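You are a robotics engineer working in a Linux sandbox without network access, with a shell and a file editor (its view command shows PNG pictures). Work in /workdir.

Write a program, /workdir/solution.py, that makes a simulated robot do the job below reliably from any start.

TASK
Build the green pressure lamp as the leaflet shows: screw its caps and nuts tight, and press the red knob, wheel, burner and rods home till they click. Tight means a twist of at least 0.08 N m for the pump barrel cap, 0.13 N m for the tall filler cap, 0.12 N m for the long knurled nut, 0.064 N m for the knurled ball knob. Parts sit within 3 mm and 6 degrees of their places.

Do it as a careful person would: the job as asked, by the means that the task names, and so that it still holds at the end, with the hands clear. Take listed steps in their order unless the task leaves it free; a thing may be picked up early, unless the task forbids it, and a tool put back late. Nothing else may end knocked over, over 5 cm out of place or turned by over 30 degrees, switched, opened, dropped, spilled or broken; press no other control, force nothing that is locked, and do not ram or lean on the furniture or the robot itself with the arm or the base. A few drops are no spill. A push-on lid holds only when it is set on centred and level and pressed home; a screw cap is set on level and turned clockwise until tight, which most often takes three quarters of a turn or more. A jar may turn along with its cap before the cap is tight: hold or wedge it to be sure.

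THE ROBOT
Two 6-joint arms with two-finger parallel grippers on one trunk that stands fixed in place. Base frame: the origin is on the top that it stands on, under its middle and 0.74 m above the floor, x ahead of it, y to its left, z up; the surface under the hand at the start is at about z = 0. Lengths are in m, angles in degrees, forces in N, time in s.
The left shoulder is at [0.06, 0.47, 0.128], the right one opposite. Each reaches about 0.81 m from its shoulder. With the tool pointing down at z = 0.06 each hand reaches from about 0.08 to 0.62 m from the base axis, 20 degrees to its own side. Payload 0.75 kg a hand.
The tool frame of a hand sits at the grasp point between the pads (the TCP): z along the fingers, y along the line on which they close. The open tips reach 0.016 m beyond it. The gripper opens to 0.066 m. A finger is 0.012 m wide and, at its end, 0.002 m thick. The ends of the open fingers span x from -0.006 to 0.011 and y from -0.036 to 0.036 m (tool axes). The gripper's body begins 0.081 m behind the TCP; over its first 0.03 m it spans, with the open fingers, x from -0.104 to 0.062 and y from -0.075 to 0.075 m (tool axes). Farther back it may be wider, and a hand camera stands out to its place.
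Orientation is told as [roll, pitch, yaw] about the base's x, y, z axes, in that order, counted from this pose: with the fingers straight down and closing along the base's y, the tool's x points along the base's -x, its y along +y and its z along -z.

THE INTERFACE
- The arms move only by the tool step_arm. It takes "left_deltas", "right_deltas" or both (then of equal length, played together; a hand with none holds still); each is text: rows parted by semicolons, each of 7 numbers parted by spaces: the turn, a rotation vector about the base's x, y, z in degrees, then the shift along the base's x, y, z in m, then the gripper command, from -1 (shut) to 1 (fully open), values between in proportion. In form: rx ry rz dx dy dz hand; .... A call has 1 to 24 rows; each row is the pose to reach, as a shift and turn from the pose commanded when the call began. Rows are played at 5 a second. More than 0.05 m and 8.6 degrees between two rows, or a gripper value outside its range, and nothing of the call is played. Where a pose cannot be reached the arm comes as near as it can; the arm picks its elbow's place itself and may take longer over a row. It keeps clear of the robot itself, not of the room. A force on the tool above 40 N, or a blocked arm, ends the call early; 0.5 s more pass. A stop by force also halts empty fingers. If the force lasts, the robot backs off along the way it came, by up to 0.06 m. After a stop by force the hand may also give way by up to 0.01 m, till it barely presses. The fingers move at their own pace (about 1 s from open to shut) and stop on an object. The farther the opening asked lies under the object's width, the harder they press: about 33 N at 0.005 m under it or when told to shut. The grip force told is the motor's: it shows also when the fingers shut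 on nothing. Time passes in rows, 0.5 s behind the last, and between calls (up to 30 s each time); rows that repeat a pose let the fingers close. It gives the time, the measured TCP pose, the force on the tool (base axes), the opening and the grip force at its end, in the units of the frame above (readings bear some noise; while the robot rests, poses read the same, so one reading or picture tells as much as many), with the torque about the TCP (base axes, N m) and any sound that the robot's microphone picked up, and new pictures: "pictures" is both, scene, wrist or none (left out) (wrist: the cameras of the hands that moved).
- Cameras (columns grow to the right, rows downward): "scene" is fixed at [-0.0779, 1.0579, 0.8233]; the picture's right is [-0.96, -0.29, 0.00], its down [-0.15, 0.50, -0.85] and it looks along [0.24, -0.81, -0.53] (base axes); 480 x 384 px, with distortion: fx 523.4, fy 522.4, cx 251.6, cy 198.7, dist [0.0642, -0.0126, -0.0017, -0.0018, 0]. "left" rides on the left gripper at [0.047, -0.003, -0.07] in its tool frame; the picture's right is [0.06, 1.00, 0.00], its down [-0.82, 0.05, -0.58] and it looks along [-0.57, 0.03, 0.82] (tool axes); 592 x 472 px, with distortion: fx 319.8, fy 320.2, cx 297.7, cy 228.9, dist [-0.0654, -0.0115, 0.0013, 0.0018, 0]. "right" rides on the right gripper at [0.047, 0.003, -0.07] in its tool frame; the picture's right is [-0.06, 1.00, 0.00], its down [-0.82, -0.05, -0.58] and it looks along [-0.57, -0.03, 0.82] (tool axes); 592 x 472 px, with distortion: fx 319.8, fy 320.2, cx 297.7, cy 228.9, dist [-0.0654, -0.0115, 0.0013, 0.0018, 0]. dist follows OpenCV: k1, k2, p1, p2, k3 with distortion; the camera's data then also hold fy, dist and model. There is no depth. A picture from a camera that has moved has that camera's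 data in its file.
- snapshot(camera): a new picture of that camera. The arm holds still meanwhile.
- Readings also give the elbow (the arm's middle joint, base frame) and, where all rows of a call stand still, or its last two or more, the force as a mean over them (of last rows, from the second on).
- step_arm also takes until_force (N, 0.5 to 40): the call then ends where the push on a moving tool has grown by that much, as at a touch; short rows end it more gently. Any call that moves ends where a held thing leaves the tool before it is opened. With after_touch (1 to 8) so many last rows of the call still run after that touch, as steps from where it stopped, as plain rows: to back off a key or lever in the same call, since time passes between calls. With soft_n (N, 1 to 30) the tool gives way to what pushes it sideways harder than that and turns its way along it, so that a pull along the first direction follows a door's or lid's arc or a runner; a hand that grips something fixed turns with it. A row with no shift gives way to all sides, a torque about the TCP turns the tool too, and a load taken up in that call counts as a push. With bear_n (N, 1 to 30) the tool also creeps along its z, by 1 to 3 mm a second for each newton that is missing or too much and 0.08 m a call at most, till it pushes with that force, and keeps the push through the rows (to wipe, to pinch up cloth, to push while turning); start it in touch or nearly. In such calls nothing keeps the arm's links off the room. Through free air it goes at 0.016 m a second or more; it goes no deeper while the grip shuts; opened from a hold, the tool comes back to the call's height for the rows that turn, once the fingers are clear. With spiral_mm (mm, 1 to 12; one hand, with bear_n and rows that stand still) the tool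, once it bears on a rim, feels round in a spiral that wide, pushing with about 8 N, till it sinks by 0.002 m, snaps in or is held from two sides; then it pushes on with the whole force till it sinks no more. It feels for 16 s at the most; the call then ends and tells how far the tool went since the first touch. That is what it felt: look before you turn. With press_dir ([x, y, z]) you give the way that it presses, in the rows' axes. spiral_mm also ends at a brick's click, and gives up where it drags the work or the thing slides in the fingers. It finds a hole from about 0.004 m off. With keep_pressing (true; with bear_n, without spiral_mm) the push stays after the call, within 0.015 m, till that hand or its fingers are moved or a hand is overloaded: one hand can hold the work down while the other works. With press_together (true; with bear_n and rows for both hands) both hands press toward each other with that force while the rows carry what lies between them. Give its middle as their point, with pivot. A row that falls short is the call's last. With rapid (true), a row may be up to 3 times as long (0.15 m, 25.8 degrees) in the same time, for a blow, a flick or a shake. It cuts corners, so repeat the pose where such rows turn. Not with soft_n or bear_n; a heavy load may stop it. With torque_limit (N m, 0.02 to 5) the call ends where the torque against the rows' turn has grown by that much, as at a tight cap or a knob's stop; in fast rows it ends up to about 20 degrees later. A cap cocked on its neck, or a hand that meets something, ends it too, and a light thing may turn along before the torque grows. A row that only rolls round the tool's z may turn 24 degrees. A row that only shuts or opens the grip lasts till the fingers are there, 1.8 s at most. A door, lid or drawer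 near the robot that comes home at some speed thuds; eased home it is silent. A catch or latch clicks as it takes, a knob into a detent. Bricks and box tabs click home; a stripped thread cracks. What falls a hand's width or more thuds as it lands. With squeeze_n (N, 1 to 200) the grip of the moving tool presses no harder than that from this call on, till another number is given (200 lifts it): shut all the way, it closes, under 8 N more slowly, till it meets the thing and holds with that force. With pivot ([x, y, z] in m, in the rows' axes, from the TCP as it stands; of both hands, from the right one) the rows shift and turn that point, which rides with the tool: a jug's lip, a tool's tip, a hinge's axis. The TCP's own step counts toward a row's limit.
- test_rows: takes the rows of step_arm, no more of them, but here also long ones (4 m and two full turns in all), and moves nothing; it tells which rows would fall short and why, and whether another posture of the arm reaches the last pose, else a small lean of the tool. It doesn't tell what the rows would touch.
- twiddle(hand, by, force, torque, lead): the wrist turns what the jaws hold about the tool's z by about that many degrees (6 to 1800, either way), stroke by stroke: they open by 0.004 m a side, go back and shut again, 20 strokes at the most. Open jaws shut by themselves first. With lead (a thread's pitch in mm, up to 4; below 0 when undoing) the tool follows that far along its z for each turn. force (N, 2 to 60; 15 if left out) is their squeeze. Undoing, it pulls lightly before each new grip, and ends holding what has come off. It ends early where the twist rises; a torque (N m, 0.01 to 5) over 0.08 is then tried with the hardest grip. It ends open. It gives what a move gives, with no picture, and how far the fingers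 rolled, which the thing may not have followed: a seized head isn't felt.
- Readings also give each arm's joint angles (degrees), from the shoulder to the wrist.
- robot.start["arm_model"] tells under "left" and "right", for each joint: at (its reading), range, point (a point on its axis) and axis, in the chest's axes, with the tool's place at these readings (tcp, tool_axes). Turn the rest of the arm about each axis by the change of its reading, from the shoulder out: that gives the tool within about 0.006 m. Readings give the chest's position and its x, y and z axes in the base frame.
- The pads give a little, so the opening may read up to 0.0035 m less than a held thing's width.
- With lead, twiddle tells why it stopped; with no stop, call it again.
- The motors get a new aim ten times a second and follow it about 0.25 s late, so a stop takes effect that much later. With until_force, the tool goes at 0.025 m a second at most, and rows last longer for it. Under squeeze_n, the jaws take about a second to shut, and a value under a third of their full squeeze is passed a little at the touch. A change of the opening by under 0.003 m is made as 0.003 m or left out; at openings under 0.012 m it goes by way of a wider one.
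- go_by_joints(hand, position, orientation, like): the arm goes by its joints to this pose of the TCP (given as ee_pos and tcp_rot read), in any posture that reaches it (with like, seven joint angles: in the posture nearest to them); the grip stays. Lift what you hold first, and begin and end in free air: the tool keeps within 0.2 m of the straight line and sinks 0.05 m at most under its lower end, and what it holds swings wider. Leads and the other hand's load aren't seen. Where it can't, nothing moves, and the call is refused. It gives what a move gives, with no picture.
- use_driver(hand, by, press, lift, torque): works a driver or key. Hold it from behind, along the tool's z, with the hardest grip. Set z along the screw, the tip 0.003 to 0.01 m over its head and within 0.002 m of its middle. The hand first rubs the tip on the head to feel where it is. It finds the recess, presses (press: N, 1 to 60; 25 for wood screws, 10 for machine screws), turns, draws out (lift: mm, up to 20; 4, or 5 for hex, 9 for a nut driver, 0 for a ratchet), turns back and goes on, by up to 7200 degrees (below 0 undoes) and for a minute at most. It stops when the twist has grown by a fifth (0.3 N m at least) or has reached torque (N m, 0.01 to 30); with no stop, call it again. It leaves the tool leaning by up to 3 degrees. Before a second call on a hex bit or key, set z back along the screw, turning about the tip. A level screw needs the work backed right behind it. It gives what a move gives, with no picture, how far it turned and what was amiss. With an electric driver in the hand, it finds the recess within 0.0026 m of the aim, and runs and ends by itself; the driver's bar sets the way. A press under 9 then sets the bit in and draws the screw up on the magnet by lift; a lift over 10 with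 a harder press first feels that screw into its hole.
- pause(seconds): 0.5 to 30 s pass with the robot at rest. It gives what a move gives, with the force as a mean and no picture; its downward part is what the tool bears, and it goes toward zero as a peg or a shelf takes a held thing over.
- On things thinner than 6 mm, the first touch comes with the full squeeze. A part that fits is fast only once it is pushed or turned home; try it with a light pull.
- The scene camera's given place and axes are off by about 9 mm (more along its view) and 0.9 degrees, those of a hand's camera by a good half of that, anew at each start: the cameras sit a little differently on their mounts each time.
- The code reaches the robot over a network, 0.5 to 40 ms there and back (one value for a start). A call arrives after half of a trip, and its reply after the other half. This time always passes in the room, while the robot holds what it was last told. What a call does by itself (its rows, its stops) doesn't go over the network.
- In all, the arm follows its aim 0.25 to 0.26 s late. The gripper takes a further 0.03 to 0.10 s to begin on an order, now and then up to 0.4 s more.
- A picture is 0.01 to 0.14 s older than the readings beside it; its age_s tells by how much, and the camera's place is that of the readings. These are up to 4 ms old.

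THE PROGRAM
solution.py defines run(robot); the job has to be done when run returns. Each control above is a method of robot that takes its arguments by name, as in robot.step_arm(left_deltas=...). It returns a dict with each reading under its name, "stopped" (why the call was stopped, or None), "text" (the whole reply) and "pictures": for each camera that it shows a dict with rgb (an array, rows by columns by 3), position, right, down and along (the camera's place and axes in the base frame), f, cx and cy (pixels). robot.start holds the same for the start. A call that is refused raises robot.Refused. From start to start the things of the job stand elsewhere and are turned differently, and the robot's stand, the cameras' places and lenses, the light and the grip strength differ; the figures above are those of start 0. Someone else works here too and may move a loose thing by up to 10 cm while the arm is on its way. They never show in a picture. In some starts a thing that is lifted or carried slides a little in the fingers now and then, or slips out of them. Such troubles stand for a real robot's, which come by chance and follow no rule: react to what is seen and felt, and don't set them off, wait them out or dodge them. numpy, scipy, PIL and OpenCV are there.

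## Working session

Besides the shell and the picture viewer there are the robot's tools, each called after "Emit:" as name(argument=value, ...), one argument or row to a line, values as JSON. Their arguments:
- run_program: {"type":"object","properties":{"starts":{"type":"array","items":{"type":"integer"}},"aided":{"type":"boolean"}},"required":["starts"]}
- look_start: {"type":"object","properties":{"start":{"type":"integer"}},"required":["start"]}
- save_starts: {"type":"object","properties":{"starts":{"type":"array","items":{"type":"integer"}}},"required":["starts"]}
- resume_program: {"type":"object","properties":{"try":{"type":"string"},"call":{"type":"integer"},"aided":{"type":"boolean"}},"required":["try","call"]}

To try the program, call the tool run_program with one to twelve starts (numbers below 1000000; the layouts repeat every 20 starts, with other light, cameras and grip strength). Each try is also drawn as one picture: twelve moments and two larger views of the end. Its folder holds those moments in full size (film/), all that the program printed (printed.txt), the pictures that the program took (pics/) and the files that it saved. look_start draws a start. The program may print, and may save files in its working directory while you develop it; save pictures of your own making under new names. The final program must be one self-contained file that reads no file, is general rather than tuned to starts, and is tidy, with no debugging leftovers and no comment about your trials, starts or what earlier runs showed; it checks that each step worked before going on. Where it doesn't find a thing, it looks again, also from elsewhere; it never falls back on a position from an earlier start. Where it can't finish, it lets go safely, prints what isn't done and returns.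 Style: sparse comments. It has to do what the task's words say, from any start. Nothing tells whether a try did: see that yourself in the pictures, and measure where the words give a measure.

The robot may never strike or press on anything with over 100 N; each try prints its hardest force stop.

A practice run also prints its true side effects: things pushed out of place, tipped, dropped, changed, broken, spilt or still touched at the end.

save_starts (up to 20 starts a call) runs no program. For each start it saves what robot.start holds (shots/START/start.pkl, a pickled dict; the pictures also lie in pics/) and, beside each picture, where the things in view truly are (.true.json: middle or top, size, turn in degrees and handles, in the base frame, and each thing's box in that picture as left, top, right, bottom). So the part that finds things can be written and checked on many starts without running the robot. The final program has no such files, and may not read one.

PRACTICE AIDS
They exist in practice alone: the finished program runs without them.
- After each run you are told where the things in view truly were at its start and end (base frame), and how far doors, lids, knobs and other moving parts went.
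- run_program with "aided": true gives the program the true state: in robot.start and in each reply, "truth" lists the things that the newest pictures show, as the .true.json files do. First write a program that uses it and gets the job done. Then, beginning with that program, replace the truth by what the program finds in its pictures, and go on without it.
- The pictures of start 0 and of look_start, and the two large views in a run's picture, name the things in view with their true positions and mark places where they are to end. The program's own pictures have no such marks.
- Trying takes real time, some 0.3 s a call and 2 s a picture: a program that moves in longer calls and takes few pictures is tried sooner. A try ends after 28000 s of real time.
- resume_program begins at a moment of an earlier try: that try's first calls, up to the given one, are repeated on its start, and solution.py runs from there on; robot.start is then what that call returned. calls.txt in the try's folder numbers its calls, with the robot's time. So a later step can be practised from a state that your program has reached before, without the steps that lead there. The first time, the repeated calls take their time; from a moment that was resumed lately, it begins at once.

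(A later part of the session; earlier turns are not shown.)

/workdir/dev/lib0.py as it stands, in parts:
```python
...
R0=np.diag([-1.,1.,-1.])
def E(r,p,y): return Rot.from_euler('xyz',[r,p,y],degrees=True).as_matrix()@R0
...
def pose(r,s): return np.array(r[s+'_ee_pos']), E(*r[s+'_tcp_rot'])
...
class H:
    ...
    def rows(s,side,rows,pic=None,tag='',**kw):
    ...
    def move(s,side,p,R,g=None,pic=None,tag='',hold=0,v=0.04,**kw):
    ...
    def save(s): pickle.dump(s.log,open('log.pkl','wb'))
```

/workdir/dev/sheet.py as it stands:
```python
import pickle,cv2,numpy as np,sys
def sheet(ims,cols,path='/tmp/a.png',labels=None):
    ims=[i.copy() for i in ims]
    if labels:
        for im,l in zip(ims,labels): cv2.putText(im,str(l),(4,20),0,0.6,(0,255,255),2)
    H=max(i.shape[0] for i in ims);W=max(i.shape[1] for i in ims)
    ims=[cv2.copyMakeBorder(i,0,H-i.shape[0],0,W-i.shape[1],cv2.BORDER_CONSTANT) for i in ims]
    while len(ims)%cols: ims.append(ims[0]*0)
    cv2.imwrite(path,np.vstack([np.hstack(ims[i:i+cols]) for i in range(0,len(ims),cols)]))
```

View /tmp/a.png

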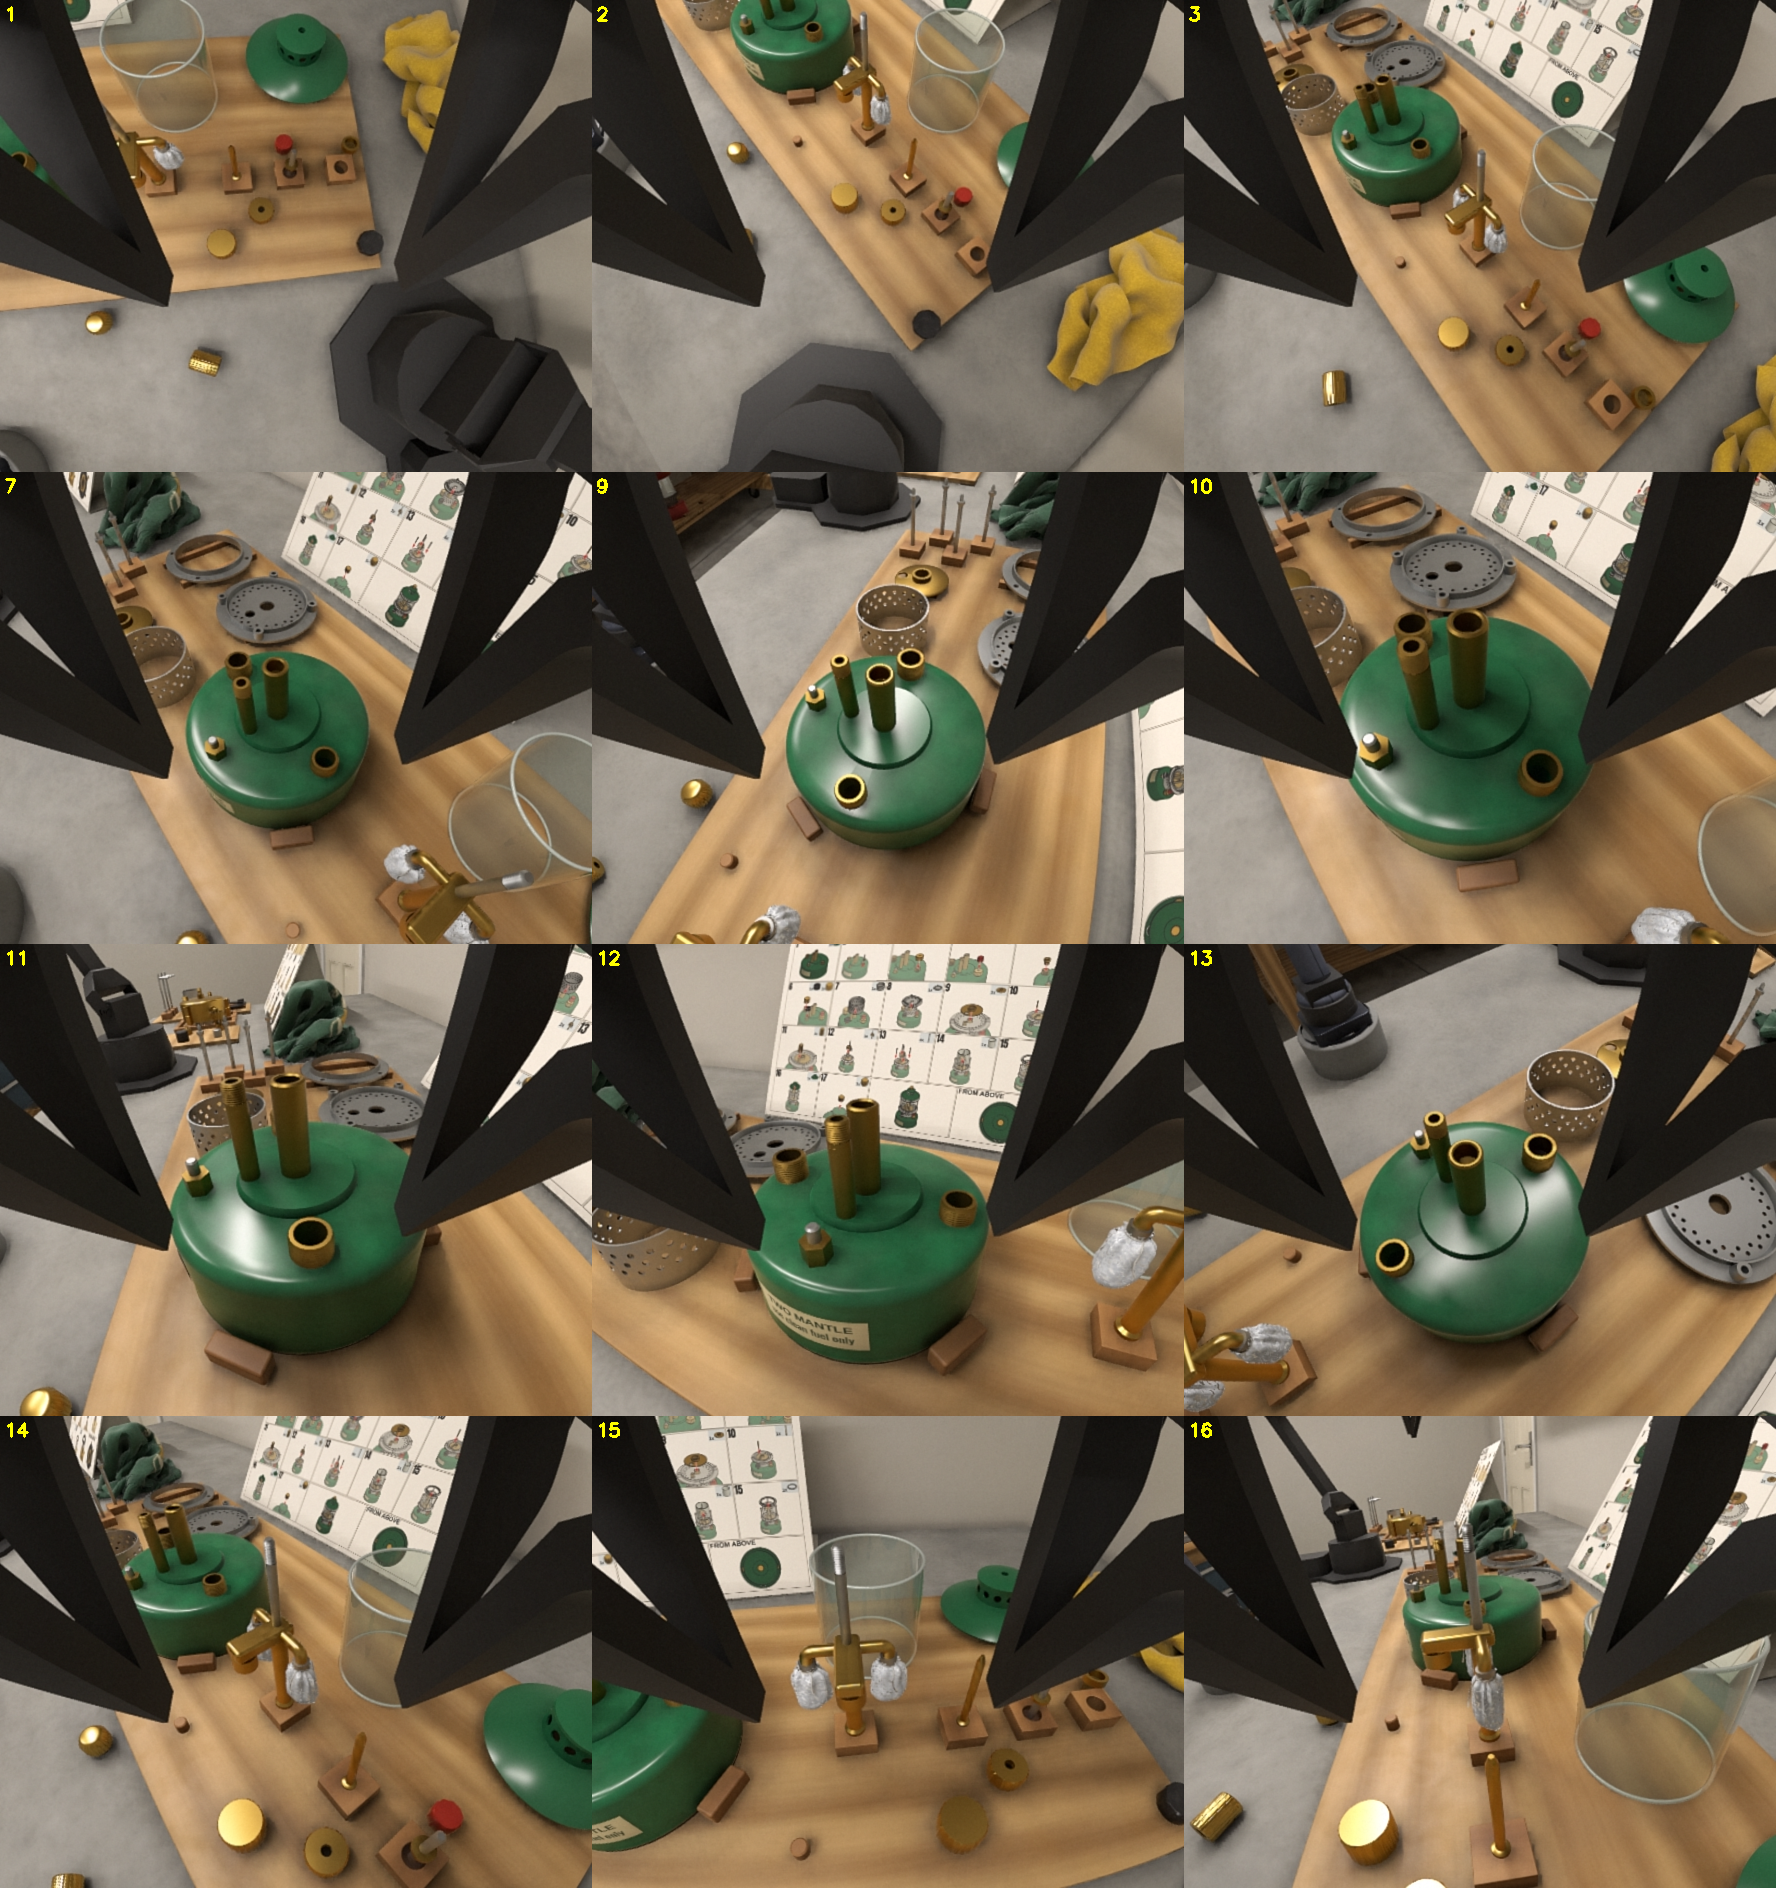

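```bash
cd /workdir/dev; python3 -c "
from sheet import *
L=pickle.load(open('../runs/005_start11/log.pkl','rb'))
g=lambda i:L[i]['pictures'][L[i]['side']]['rgb'][::-1,::-1,::-1]
I=[19,20,22,24,27,28,40,42,44,46,49,51]
sheet([g(i) for i in I],3,'/tmp/a.png',I)
"
```

```text
(no output)
```

View /tmp/a.png

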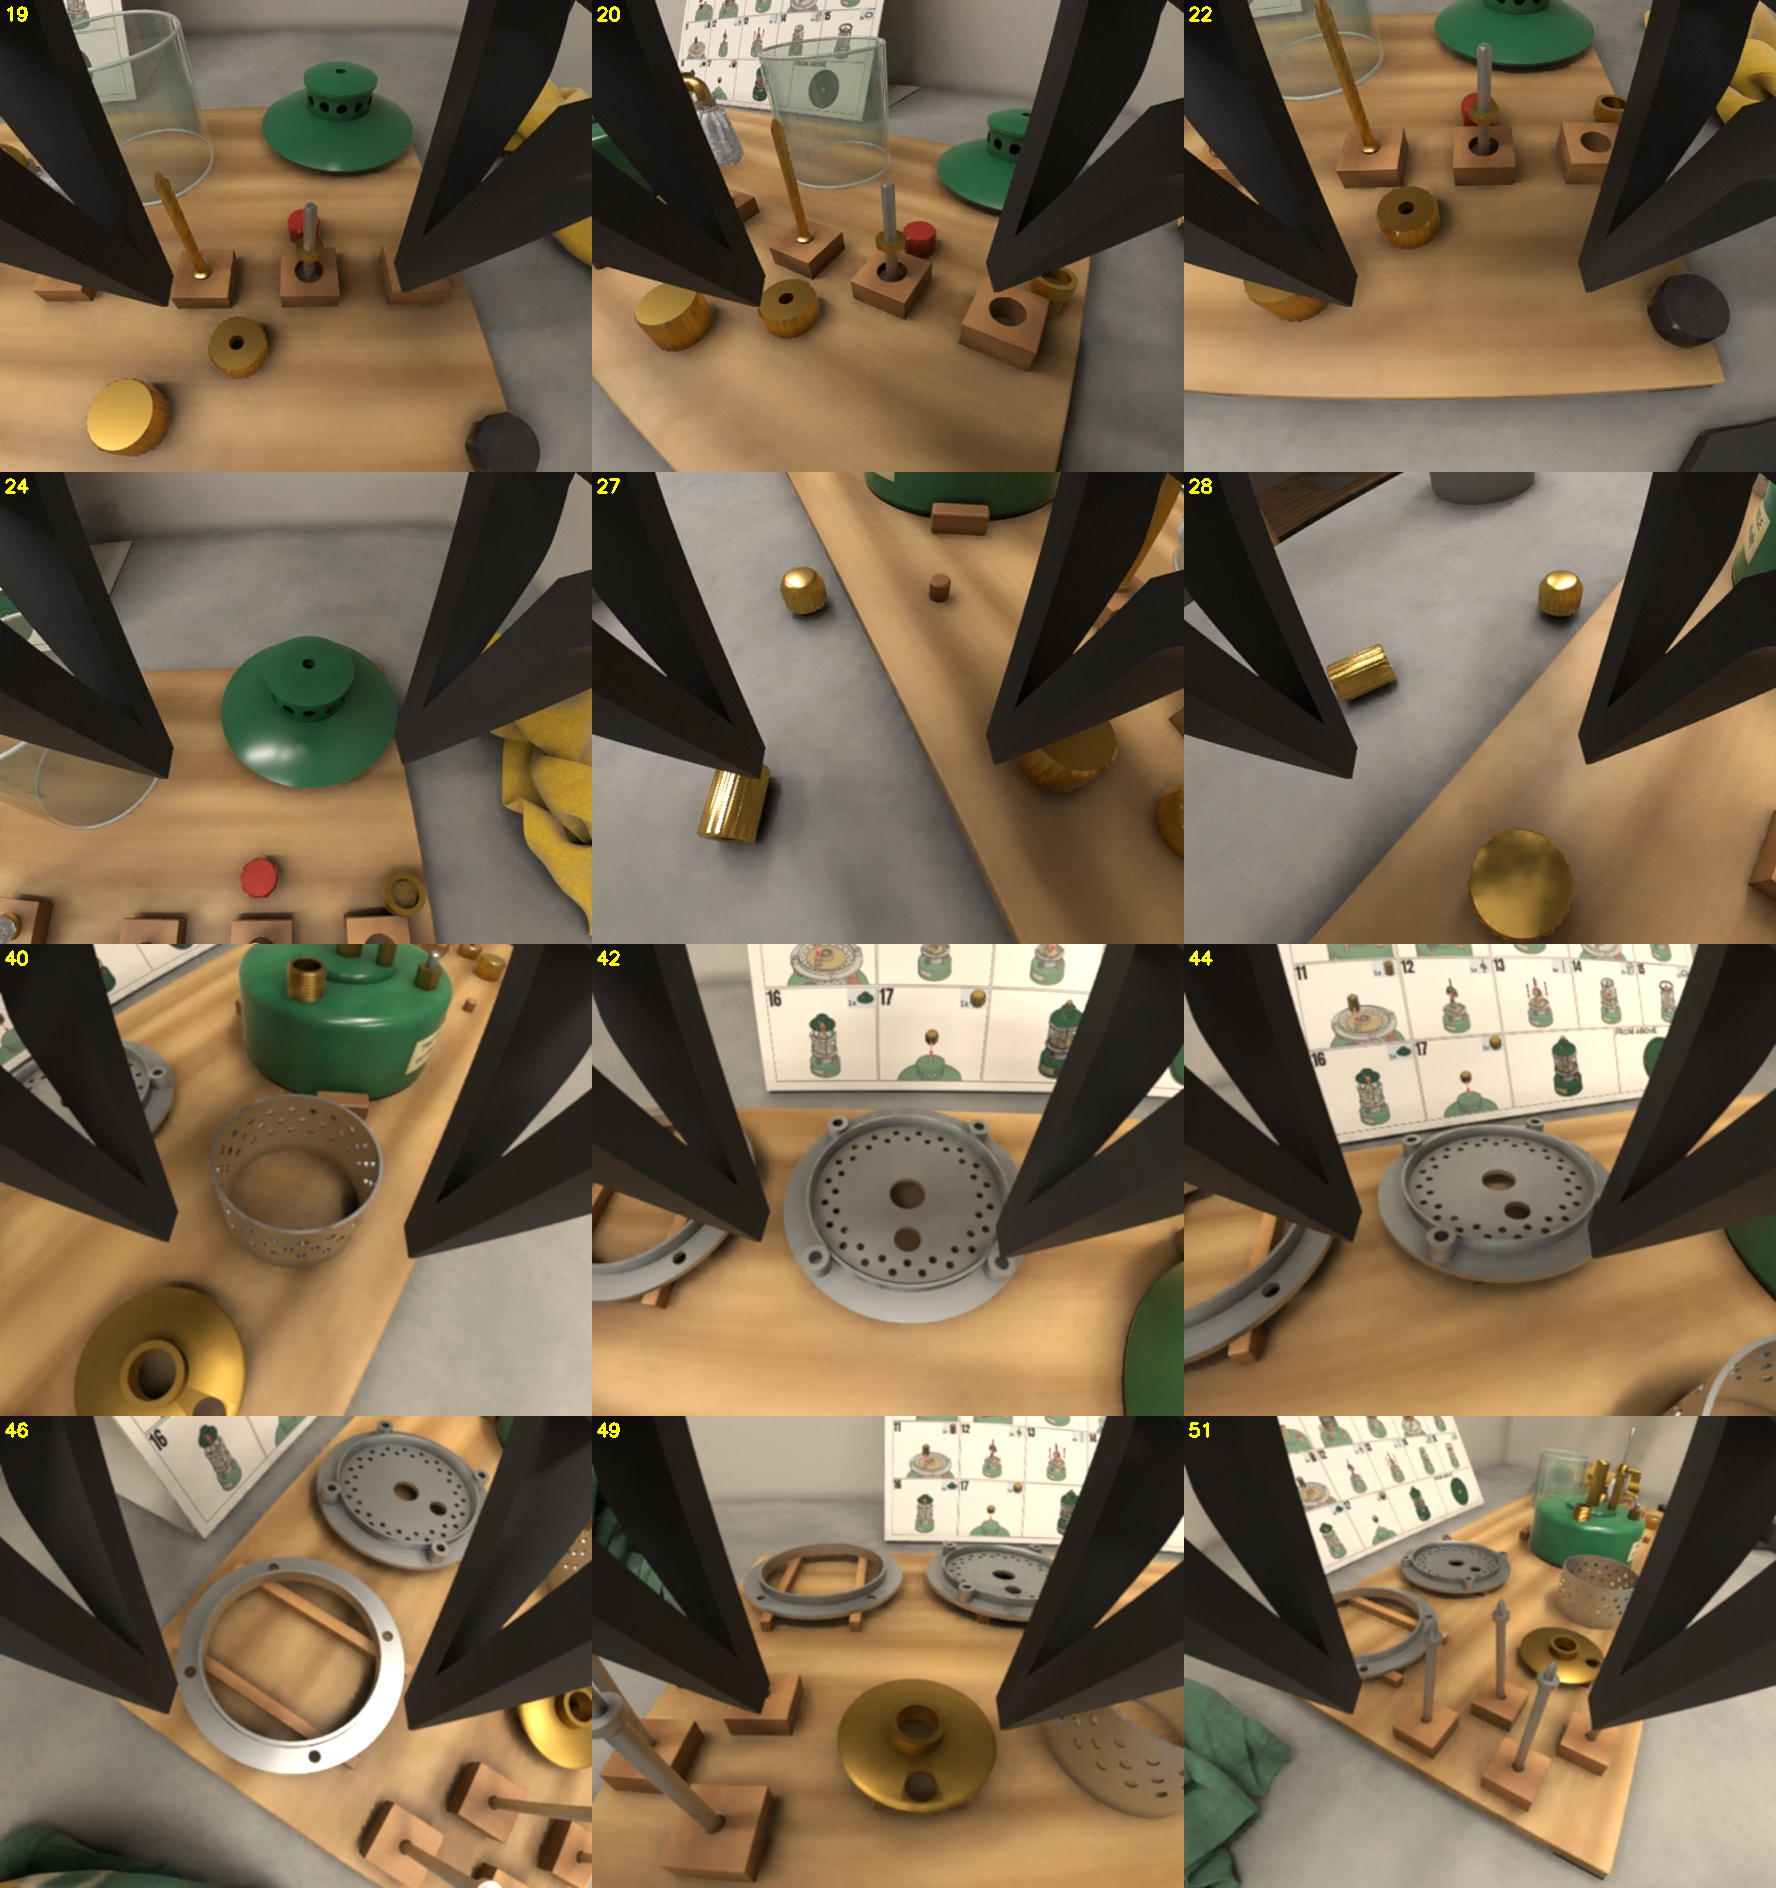

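```bash
cd /workdir/dev; cat > sfm.py <<'E'
import pickle,cv2,numpy as np,sys,itertools
from scipy.spatial.transform import Rotation as Rot
import scipy.sparse as sp, scipy.sparse.linalg as spl
def cams(L):
    out=[]
    for i,r in enumerate(L):
        c=r['pictures'][r['side']]
        R=np.array([c['right'],c['down'],c['along']]).T
        u,_,vt=np.linalg.svd(R); R=u@vt
        out.append(dict(i=i,side=r['side'],rgb=c['rgb'],R=R,t=np.array(c['position'],float),K=np.array([[c['f'],0,c['cx']],[0,c['fy'],c['cy']],[0,0,1]]),D=np.array(c['dist'],float)))
    return out
def run(path,n):
    C=cams(pickle.load(open(path,'rb'))[:n])
    sift=cv2.SIFT_create(contrastThreshold=0.012,nOctaveLayers=4)
    for s in ('left','right'):
        g=np.percentile([c['rgb'].max(2) for c in C if c['side']==s],85,axis=0)
        m=cv2.erode((g>85).astype(np.uint8),np.ones((9,9),np.uint8))
        for c in C:
            if c['side']==s: c['mask']=m
    for c in C:
        g=cv2.cvtColor(c['rgb'],cv2.COLOR_RGB2GRAY)
        k,d=sift.detectAndCompute(g,c['mask'])
        d=np.sqrt(d/d.sum(1,keepdims=True))
        c['uv']=np.array([p.pt for p in k])-0.25; c['d']=d
        c['n']=cv2.undistortPointsIter(c['uv'][:,None].astype(np.float64),c['K'],c['D'],None,None,(3,30,1e-9))[:,0]
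    par={}
    def find(a):
        while par.setdefault(a,a)!=a: a=par[a]
        return a
    bf=cv2.BFMatcher()
    for a,b in itertools.combinations(C,2):
        if a['R'][:,2]@b['R'][:,2]<0.5: continue
        ms=[m for m,m2 in bf.knnMatch(a['d'],b['d'],2) if m.distance<0.8*m2.distance]
        if len(ms)<12: continue
        ia=np.array([m.queryIdx for m in ms]);ib=np.array([m.trainIdx for m in ms])
        da=np.c_[a['n'][ia],np.ones(len(ia))]@a['R'].T; db=np.c_[b['n'][ib],np.ones(len(ia))]@b['R'].T
        da/=np.linalg.norm(da,axis=1)[:,None];db/=np.linalg.norm(db,axis=1)[:,None]
        bl=b['t']-a['t']; nn=np.cross(da,bl); nn/=np.linalg.norm(nn,axis=1)[:,None]
        ok=np.abs((nn*db).sum(1))<0.2
        ia,ib=ia[ok],ib[ok]
        if len(ia)<12: continue
        Em,inl=cv2.findEssentialMat(a['n'][ia],b['n'][ib],np.eye(3),cv2.USAC_ACCURATE,0.999,1.0/320)
        if Em is None or inl.sum()<12: continue
        for p,q in zip(ia[inl[:,0]>0],ib[inl[:,0]>0]): par[find((a['i'],p))]=find((b['i'],q))
    tr={}
    for k in list(par): tr.setdefault(find(k),[]).append(k)
    T=[]
    for t in tr.values():
        d={}
        for i,p in t: d.setdefault(i,[]).append(C[i]['n'][p])
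        t=[(i,v[0]) for i,v in d.items() if np.ptp(v,axis=0).max()<0.004]
        if len(t)>=2: T.append(t)
    R=np.array([c['R'] for c in C]);t=np.array([c['t'] for c in C]);R0=R.copy();t0=t.copy()
    X=[];O=[]
    for tk in T:
        ds=[R[i]@np.r_[n,1] for i,n in tk]; ds=[d/np.linalg.norm(d) for d in ds]
        if min(a@b for a in ds for b in ds)>0.985: continue
        A=sum(np.eye(3)-np.outer(d,d) for d in ds);b=sum((np.eye(3)-np.outer(d,d))@t[i] for d,(i,_) in zip(ds,tk))
        x=np.linalg.solve(A,b)
        if min((x-t[i])@R[i][:,2] for i,_ in tk)<0.06 or x[2]<-0.06: continue
        for i,n in tk:O.append((i,len(X),*n))
        X.append(x)
    X=np.array(X);O=np.array(O);ci=O[:,0].astype(int);pi=O[:,1].astype(int);nc=len(C)
    print('tracks',len(X),'obs',len(O))
    for it in range(45):
        sc=max(0.6,25*0.87**it)
        P=np.einsum('nji,nj->ni',R[ci],X[pi]-t[ci]);z=np.maximum(P[:,2],0.02)
        r=(P[:,:2]/z[:,None]-O[:,2:])*320;e=np.linalg.norm(r,axis=1);w=1/(1+(e/sc)**2)/max(sc,0.6)
        Jp=np.zeros((len(P),2,3));Jp[:,0,0]=Jp[:,1,1]=320/z;Jp[:,:,2]=-320*P[:,:2]/z[:,None]**2
        JX=Jp@R[ci].transpose(0,2,1);Jw=np.cross(JX,(X[pi]-t[ci])[:,None,:])
        J=np.concatenate([-JX,Jw,JX],2)*w[:,None,None]
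        cols=np.concatenate([ci[:,None]*6+np.arange(6),nc*6+pi[:,None]*3+np.arange(3)],1)
        Js=sp.csr_matrix((J.ravel(),(np.repeat(np.arange(2*len(P)),9),np.repeat(cols,2,0).ravel())),shape=(2*len(P),nc*6+3*len(X)))
        pw=np.r_[np.tile([1/.02**2]*3+[1/.1**2]*3,nc),np.full(3*len(X),1.)]
        pr=np.r_[np.c_[t-t0,Rot.from_matrix(R@R0.transpose(0,2,1)).as_rotvec()].ravel(),np.zeros(3*len(X))]
        d=-spl.spsolve((Js.T@Js+sp.diags(pw+20)).tocsc(),Js.T@(r*w[:,None]).ravel()+pw*pr)
        dc=d[:nc*6].reshape(-1,6);t=t+dc[:,:3];R=Rot.from_rotvec(dc[:,3:]).as_matrix()@R;X=X+d[nc*6:].reshape(-1,3)
    print('median',np.median(e),'inl',(e<1).mean())
    for k,c in enumerate(C):
        c['Rs'],c['ts'],c['ninl']=R[k],t[k],int(((ci==k)&(e<1)).sum())
        for q in('d','uv','n'):del c[q]
    print([c['ninl'] for c in C])
    good=np.bincount(pi,e<1,len(X))>=3
    return C,X[good]
if __name__=='__main__':
    C,X=run(sys.argv[1],int(sys.argv[2]));pickle.dump((C,X),open(sys.argv[3],'wb'))
    for c in C: print(c['i'],c['side'][0],c['ninl'],np.round((c['ts']-c['t'])*1e3,1),np.round(Rot.from_matrix(c['Rs']@c['R'].T).as_rotvec(degrees=True),1))
E
time python3 sfm.py ../runs/005_start11/log.pkl 48 sfm11.pkl
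```

```text
tracks 2005 obs 6808
median 0.2002417293413204 inl 0.7630728554641598
[78, 88, 105, 286, 99, 50, 28, 217, 191, 42, 121, 45, 303, 30, 267, 157, 70, 17, 286, 61, 115, 41, 40, 22, 13, 13, 55, 14, 0, 94, 72, 197, 159, 190, 151, 117, 52, 71, 18, 217, 13, 190, 197, 53, 308, 135, 61, 46]
0 l 78 [-12.1  -1.4   0.8] [ 0.2  1.4 -0.1]
1 r 88 [ 0.2 -3.  -4.8] [-3.6 -0.6 -2.4]
2 r 105 [ 2.4 -1.4 -3. ] [-2.5 -1.3 -3.4]
3 r 286 [ 1.1 -1.3 -2.1] [-2.3 -0.9 -3.3]
4 r 99 [ 4.3 -3.3 -4. ] [-2.2 -0.6 -3. ]
5 r 50 [ 2.6  4.4 -0.8] [-1.3  0.4 -3.3]
6 r 28 [ 1.2 -2.3 -3.3] [-2.1 -0.1 -3. ]
7 r 217 [-2.1 -2.1 -1.5] [-2.2 -1.  -3.3]
8 r 191 [-0.9 -3.6 -3. ] [-2.1 -1.4 -3.4]
9 r 42 [ 3.8 -0.2 -6.1] [-1.7 -0.2 -2.7]
10 r 121 [-1.9 -1.9 -0.2] [-2.3 -1.1 -3.1]
11 r 45 [-3.5  0.6 -0.4] [-2.   1.1 -2.4]
12 r 303 [ 2.6 -2.9 -2.5] [-0.7 -0.9 -3.2]
13 r 30 [-0.7 -6.3 -6.8] [-0.8 -0.9 -3. ]
14 r 267 [ 3.1 -0.3 -1.7] [-1.6  0.5 -2.8]
15 r 157 [ 4.2 -4.  -3.7] [-1.2 -1.4 -3.2]
16 r 70 [ 2.   4.1 -0.2] [-1.2  2.5 -1.5]
17 r 17 [-5.4  2.6 -1. ] [-2.3  0.9 -3. ]
18 r 286 [ 8.5 -2.5 -2.8] [-0.3  0.  -2.7]
19 r 61 [ 5.6  0.  -0.9] [-1.7  0.1 -2.8]
20 r 115 [ 8.2  0.7 -2.9] [-0.2  1.3 -2.2]
21 r 41 [ 4.5 -0.6 -1.3] [-1.6  0.3 -2.7]
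22 r 40 [ 7.  -2.1 -1.6] [-1.5  0.1 -2.8]
23 r 22 [ 7.7 -3.5 -0.7] [-0.7  1.  -2.3]
24 r 13 [ 4.9 -0.2  7.1] [ 0.2  2.2 -3.4]
25 r 13 [5.4 0.1 6.9] [-0.1 -0.4 -3.1]
26 r 55 [-0.  -0.1  0.8] [-2.  0. -3.]
27 r 14 [16.2 -1.   3.9] [-4.4  1.3 -1. ]
28 r 0 [0. 0. 0.] [0. 0. 0.]
29 r 94 [ 2.6 -2.8 -1.4] [-3.  -1.7 -2.8]
30 r 72 [ 2.1  0.6 -3.7] [-1.3  0.6 -3. ]
31 l 197 [-7.8  3.1 -1. ] [ 0.5  0.7 -0.3]
32 l 159 [-10.8   0.5   0.4] [0.9 1.4 0.3]
33 l 190 [-8.1  0.4  0.6] [1.3 1.1 0.1]
34 l 151 [-5.6  4.8 -1.1] [ 0.8  0.2 -0.1]
35 l 117 [-2.4  1.1  3.5] [1.5 1.  0. ]
36 l 52 [-5.7  0.7  3.5] [1.8 0.8 0. ]
37 l 71 [-1.4  0.3  2.9] [1.6 0.7 0. ]
38 l 18 [-2.9 -0.6  3.6] [ 1.6  1.6 -0.8]
39 l 217 [3.3 0.3 2.1] [ 1.7 -0.1  0.6]
40 l 13 [ 3.  -1.8 14.4] [ 3.9  1.6 -1.2]
41 l 190 [ 2.3  3.1 -2.3] [ 1.5 -0.5  0.3]
42 l 197 [-2.9  5.4  3.5] [0.7 0.9 0. ]
43 l 53 [-8.5  3.4  4.2] [0.9 1.1 0.4]
44 l 308 [-0.8  3.4  2.7] [1.4 0.6 0.2]
45 l 135 [-7.1  2.6  2.9] [ 0.2  1.3 -0. ]
46 l 61 [-15.1   0.5   2.1] [0.3 1.1 0.9]
47 l 46 [-3.2  6.4 -1.1] [ 1.2 -0.3  0.6]
real	2m17.312s
user	2m17.929s
sys	0m5.190s
```

```bash
cd /workdir/dev; cat > kin.py <<'E'
import numpy as np
from scipy.spatial.transform import Rotation as Rot
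SH={'left':np.array([.06,.47,.128]),'right':np.array([.06,-.47,.128])}
def rz(a): c,s=np.cos(a),np.sin(a); return np.array([[c,-s,0],[s,c,0],[0,0,1.]])
def ry(a): c,s=np.cos(a),np.sin(a); return np.array([[c,0,s],[0,1.,0],[-s,0,c]])
def fk(side,q):
    R=rz(q[0]); p=SH[side].copy(); P=[p,p]; A=[R[:,2],R[:,1]]
    R=R@ry(q[1]); p=p+R@[.0595,0,.3]; P.append(p);A.append(R[:,1])
    R=R@ry(q[2]); p=p+R@[0,0,.3]; P+=[p,p,p];A.append(R[:,2])
    R=R@rz(q[3]);A.append(R[:,1]); R=R@ry(q[4]);A.append(R[:,2]); R=R@rz(q[5])
    p=p+R[:,2]*.1998
    A=np.array(A);J=np.vstack([np.cross(A,p-np.array(P)).T,A.T])
    return p,R,J
def ik(side,p,R,q):
    q=np.array(q,float)
    for _ in range(30):
        a,b,J=fk(side,q); e=np.r_[p-a,Rot.from_matrix(R@b.T).as_rotvec()]
        if abs(e).max()<1e-7: break
        d=np.linalg.solve(J.T@J+1e-7*np.eye(6),J.T@e); q+=d*min(1,0.3/abs(d).max())
    return q
def qread(r,side):
    q=np.radians(np.array(r[side+'_joint angles']))[[0,1,3,4,5,6]]
    return q*([-1,1,1,-1,1,-1] if side=='left' else 1)
E
python3 -c "
from kin import *
from lib0 import pose
import pickle
np.set_printoptions(precision=2,suppress=True,linewidth=200)
L=pickle.load(open('../runs/005_start11/log.pkl','rb'))
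prev={}
for i,r in enumerate(L[:48]):
    s=r['side'];q=qread(r,s);p,R=pose(r,s);a,b,J=fk(s,q)
    qc=ik(s,*r['cmd'],q)
    dq=np.degrees(qc-prev.get(s,qc));prev[s]=qc
    tau=J.T@np.r_[r[s+'_force'],r[s+'_moment']]
    if i%2:print(i,s[0],'fk',(a-p)*1e3,'q',np.degrees(q).round(0),'dir',dq.round(0),'err',np.degrees(q-qc),'tau',tau)
"
```

```text
1 r fk [-0.02 -0.02 -0.1 ] q [ 41. -18. 101.  18. 116.  47.] dir [0. 0. 0. 0. 0. 0.] err [-0.54  0.69 -0.28 -0.22 -0.02 -0.05] tau [-0.61  0.34 -1.75 -0.08 -1.29  0.03]
3 r fk [ 0.04 -0.18 -0.14] q [ 49. -19. 101.  -0. 103. -11.] dir [  6.  14. -11.   4. -13.   8.] err [-0.58 -0.58  0.31  0.6   0.75 -0.42] tau [-0.25  0.64  2.24 -0.19  1.1   0.03]
5 r fk [-0.28 -0.04 -0.42] q [ 11. -22. 116.  -4.  88. -79.] dir [ -32.    8.   -6.   -8.   -5. -122.] err [-0.48 -0.36 -0.06  0.72  1.46 -0.72] tau [0.03 0.38 2.13 0.18 1.3  0.02]
7 r fk [-0.32 -0.1  -0.62] q [62.  9. 78.  0. 93.  2.] dir [ 20.  15. -24.  -5.  10. -99.] err [-0.41 -0.31  0.67  0.51 -0.15 -0.21] tau [0.13 0.52 2.33 0.02 1.38 0.02]
9 r fk [ 0.3  -0.37 -0.28] q [ 52.  23.  61.   1.  98. -68.] dir [ -19.   -1.    2.    0.   -1. -139.] err [-0.14  0.09 -0.14  0.61  1.03 -0.16] tau [ 0.32  0.81  2.68  0.12  1.86 -0.  ]
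11 r fk [0.18 0.16 0.56] q [ 50.   6. 101.  15.  61. -46.] dir [-12. -13.  25.  15. -26. -48.] err [-0.07  1.51 -0.18  0.2   0.85 -0.31] tau [-0.15  0.01 -2.44  0.16 -1.49 -0.  ]
13 r fk [-0.23  0.06  0.48] q [ 57.  34.  46.  -4. 101. -94.] dir [ -18.   27.  -52.   11.   38. -145.] err [ 0.07  0.34 -0.14  0.66  0.92 -0.01] tau [0.06 2.02 3.6  0.16 2.47 0.05]
15 r fk [0.16 0.28 0.02] q [ 66. -12. 112. -10.  75.  68.] dir [ 24.  12.  -8. -13.   2.  87.] err [ 0.22 -0.8   0.73 -0.19 -0.1  -0.03] tau [-0.87  0.62  2.47 -0.25  1.07  0.01]
17 r fk [-0.23  0.03  0.15] q [  28.    6.   90.   10.   89. -112.] dir [  9.  23. -36. -17.  23. -32.] err [-0.38  0.29 -0.04  0.31  1.05  0.23] tau [ 0.04  0.32  2.61 -0.21  1.46  0.02]
19 r fk [ 0.17  0.22 -0.08] q [ 36. -22. 134.   1.  63.  28.] dir [-30.  10.  -4.  21.  11. -10.] err [ -5.78   1.5   -1.8    4.53  -0.25 -14.68] tau [0.13 0.41 2.08 0.1  0.88 0.02]
21 r fk [-0.04 -0.39 -0.13] q [ 32. -17. 129.   2.  66.  64.] dir [  6.  23. -23.   0.  20.  76.] err [ -4.26   0.11  -0.55   2.61  -1.82 -12.44] tau [ 0.    0.26  2.07 -0.09  0.94 -0.  ]
23 r fk [-0.64  0.06 -0.29] q [ 20. -30. 148.   4.  63.  12.] dir [-19. -10.   7.   0.   4. -19.] err [ -7.69   4.53  -3.06   3.81  -0.1  -16.14] tau [-0.01 -0.53 -2.49  0.1  -1.63 -0.  ]
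25 r fk [-0.5   0.3  -0.35] q [ 36.  -2. 113. -14.  64.  75.] dir [ 19.   5.   1. -16.  -7.  66.] err [ -3.68  -0.26  -0.8    2.87  -2.37 -11.82] tau [-0.3  -0.11  1.11  0.05  0.98  0.02]
27 r fk [-0.09 -0.11  0.25] q [ 65.  -8. 133.   4.  58. -13.] dir [ 26. -19.  51.   0. -32. -54.] err [ -6.72   3.03  -2.92   3.71   3.39 -15.02] tau [-0.26 -0.09 -2.4  -0.09 -1.26 -0.01]
29 r fk [ 0.03 -0.03 -0.03] q [ 62.  -4.  99.   4. 102.  -4.] dir [  3.   1. -31.   2.  44.  73.] err [ -4.64   2.09  -2.57   1.73   2.39 -10.9 ] tau [0.19 0.2  2.   0.01 0.83 0.02]
31 l fk [-0.1   0.12 -0.09] q [-49. -13.  95. -12. 107. -52.] dir [-29.  16. -11. -12.   5. -32.] err [ 0.17 -0.4  -1.04 -0.24  0.81 -0.56] tau [-0.08  0.24  2.08  0.32  0.98 -0.01]
33 l fk [-0.07  0.42  0.14] q [-55.  -8.  93.  -1. 101.   5.] dir [ -9.  -1.   4.  -3. -13. -10.] err [ 1.06  0.96 -2.47 -0.96  2.22  1.02] tau [-0.15 -0.2  -1.3  -0.08 -0.54  0.03]
35 l fk [-0.24  0.01 -0.13] q [-64.  17.  65.  -1.  98.  -5.] dir [-13.  20. -36.   5.  15.  76.] err [ 0.91 -0.12 -0.64 -1.32  1.06  0.  ] tau [0.31 0.95 2.81 0.11 1.71 0.01]
37 l fk [-0.13  0.13 -0.37] q [-64.  17.  82.  -0.  73.  -4.] dir [ -7.  -3.  11.   4. -13. -37.] err [ 0.9   1.43 -0.65 -1.31  1.28  1.3 ] tau [ 0.1  -0.14 -2.62  0.01 -1.79 -0.  ]
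39 l fk [ 0.3   0.02 -0.07] q [-76.  12.  90.  15.  64. -50.] dir [-25.   5. -10.  35.  10. -99.] err [ 0.73 -1.27  0.56 -0.93 -0.19  1.44] tau [ 0.27  1.05  3.03 -0.3   1.61 -0.04]
41 l fk [ 0.14  0.47 -0.26] q [-74.   4. 110.  11.  64. -79.] dir [-13.   4.  -2.  11.  -4. -78.] err [ 0.59 -1.64  0.84 -0.05  0.22  0.97] tau [ 0.53  0.28  2.36 -0.04  1.29 -0.03]
43 l fk [ 0.34 -0.    0.48] q [-42.  32.  67.   3.  96.  18.] dir [  4.  11. -19.   4.  22.  64.] err [ 0.69 -0.17 -0.87 -1.15  1.59  0.67] tau [-0.39  1.07  3.05 -0.28  1.86  0.03]
45 l fk [-0.13  0.04 -0.16] q [-29.   2. 111.  -1.  67. -29.] dir [ 23.  -2.  -4. -15.  22.  12.] err [ 0.16 -0.2   0.23 -0.91  0.75  0.6 ] tau [-0.24  1.01  1.4  -0.12  0.27 -0.04]
47 l fk [ 0.16 -0.33  0.2 ] q [-47.  -3. 122.  23.  55. -79.] dir [ -21.  -16.   28.   15.  -30. -112.] err [ 0.43 -0.09 -0.17 -0.43  0.52  1.2 ] tau [-0.52  0.04 -2.25  0.1  -1.33  0.  ]
```

```bash
cd /workdir; grep -n -i "reach\|SKIP" runs/005_start11/printed.txt | cut -c1-420; cat dev/lib0.py > solution.py; cat >> solution.py <<'E'
def run(robot):
    import sys
    sys.stdout=open('out.txt','w')
    h=H(robot); s='right'
    h.move('left',[0.25,0.4,0.28],E(0,0,0))
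    h.move(s,[0.3,-0.2,0.26],E(0,0,60))
    h.move(s,[0.3,-0.08,0.17],E(0,0,60),tag='arrive')
    Z=[0,0,0,0,0,0,1]
    for i in range(5): h.rows(s,[Z],tag='wait')
    for ax in (3,4,5):
        for sg,n in ((1,9),(-1,14),(1,5)):
            for i in range(n):
                r=list(Z); r[ax]=sg*0.001; h.rows(s,[r],tag='s%d%+d'%(ax,sg))
    for ax in (0,2):
        for sg,n in ((1,5),(-1,8)):
            for i in range(n):
                r=list(Z); r[ax]=sg*0.5; h.rows(s,[r],tag='s%d%+d'%(ax,sg))
    for i in range(3): h.rows(s,[Z]*10,tag='longwait')
    h.save(); sys.stdout.close(); sys.stdout=sys.__stdout__
E
```

```text
14:SKIP right [ 0.28756888 -0.04153134  0.22310368] 0.6324599265515675
42:SKIP left [0.28440118 0.04701795 0.20113823] 0.6055761677960965
```

Emit:
run_program(
  starts=[11],
)

```text
start 11: the program ran to its end; ended at 98 s after 121 calls; force stops 0; side effects: none; picture: runs/006_start11/film.png
truly, at the start (base frame, m): leather-cupped plunger middle [0.3, -0.345, 0.045], turned -90.0 degrees; fuel strainer middle [0.325, -0.42, 0.023], turned 14.0 degrees; perforated collar middle [0.255, 0.125, 0.035], turned -90.0 degrees; burner plate middle [0.42, 0.145, 0.029], turned -90.0 degrees; brass heat baffle middle [0.255, 0.232, 0.027], turned -90.0 degrees; straight generator middle [0.3, -0.285, 0.057], turned -90.0 degrees; clean glass globe middle [0.415, -0.222, 0.062], turned 180.0 degrees; frame top ring middle [0.42, 0.3, 0.027], turned -90.0 degrees; green enamel hood middle [0.455, -0.375, 0.039], turned -31.0 degrees; pump barrel cap middle [0.259, -0.308, 0.019], turned -18.0 degrees; red pump knob middle [0.337, -0.343, 0.02], turned -20.0 degrees; tall filler cap middle [0.225, -0.262, 0.023], turned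 -90.0 degrees; black valve handwheel middle [0.209, -0.428, 0.019], turned -123.0 degrees; long knurled nut middle [0.102, -0.231, 0.01], turned -24.0 degrees; twin-mantle burner middle [0.292, -0.2, 0.094], turned -90.0 degrees; frame rod middle [0.215, 0.31, 0.059], turned -90.0 degrees
truly, at the end (base frame, m): leather-cupped plunger middle [0.3, -0.345, 0.045], turned -90.0 degrees; fuel strainer middle [0.325, -0.42, 0.023], turned 14.0 degrees; perforated collar middle [0.255, 0.125, 0.035], turned -90.0 degrees; burner plate middle [0.42, 0.145, 0.029], turned -90.0 degrees; brass heat baffle middle [0.255, 0.232, 0.027], turned -90.0 degrees; straight generator middle [0.3, -0.285, 0.057], turned -90.0 degrees; clean glass globe middle [0.415, -0.222, 0.062], turned 180.0 degrees; frame top ring middle [0.42, 0.3, 0.027], turned -90.0 degrees; green enamel hood middle [0.455, -0.375, 0.039], turned -31.0 degrees; pump barrel cap middle [0.259, -0.308, 0.019], turned -18.0 degrees; red pump knob middle [0.337, -0.343, 0.02], turned -20.0 degrees; tall filler cap middle [0.225, -0.262, 0.023], turned -90.0 degrees; black valve handwheel middle [0.209, -0.428, 0.019], turned -123.0 degrees; long knurled nut middle [0.102, -0.231, 0.01], turned -24.0 degrees; twin-mantle burner middle [0.292, -0.2, 0.094], turned -90.0 degrees; frame rod middle [0.215, 0.31, 0.059], turned -90.0 degrees
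```

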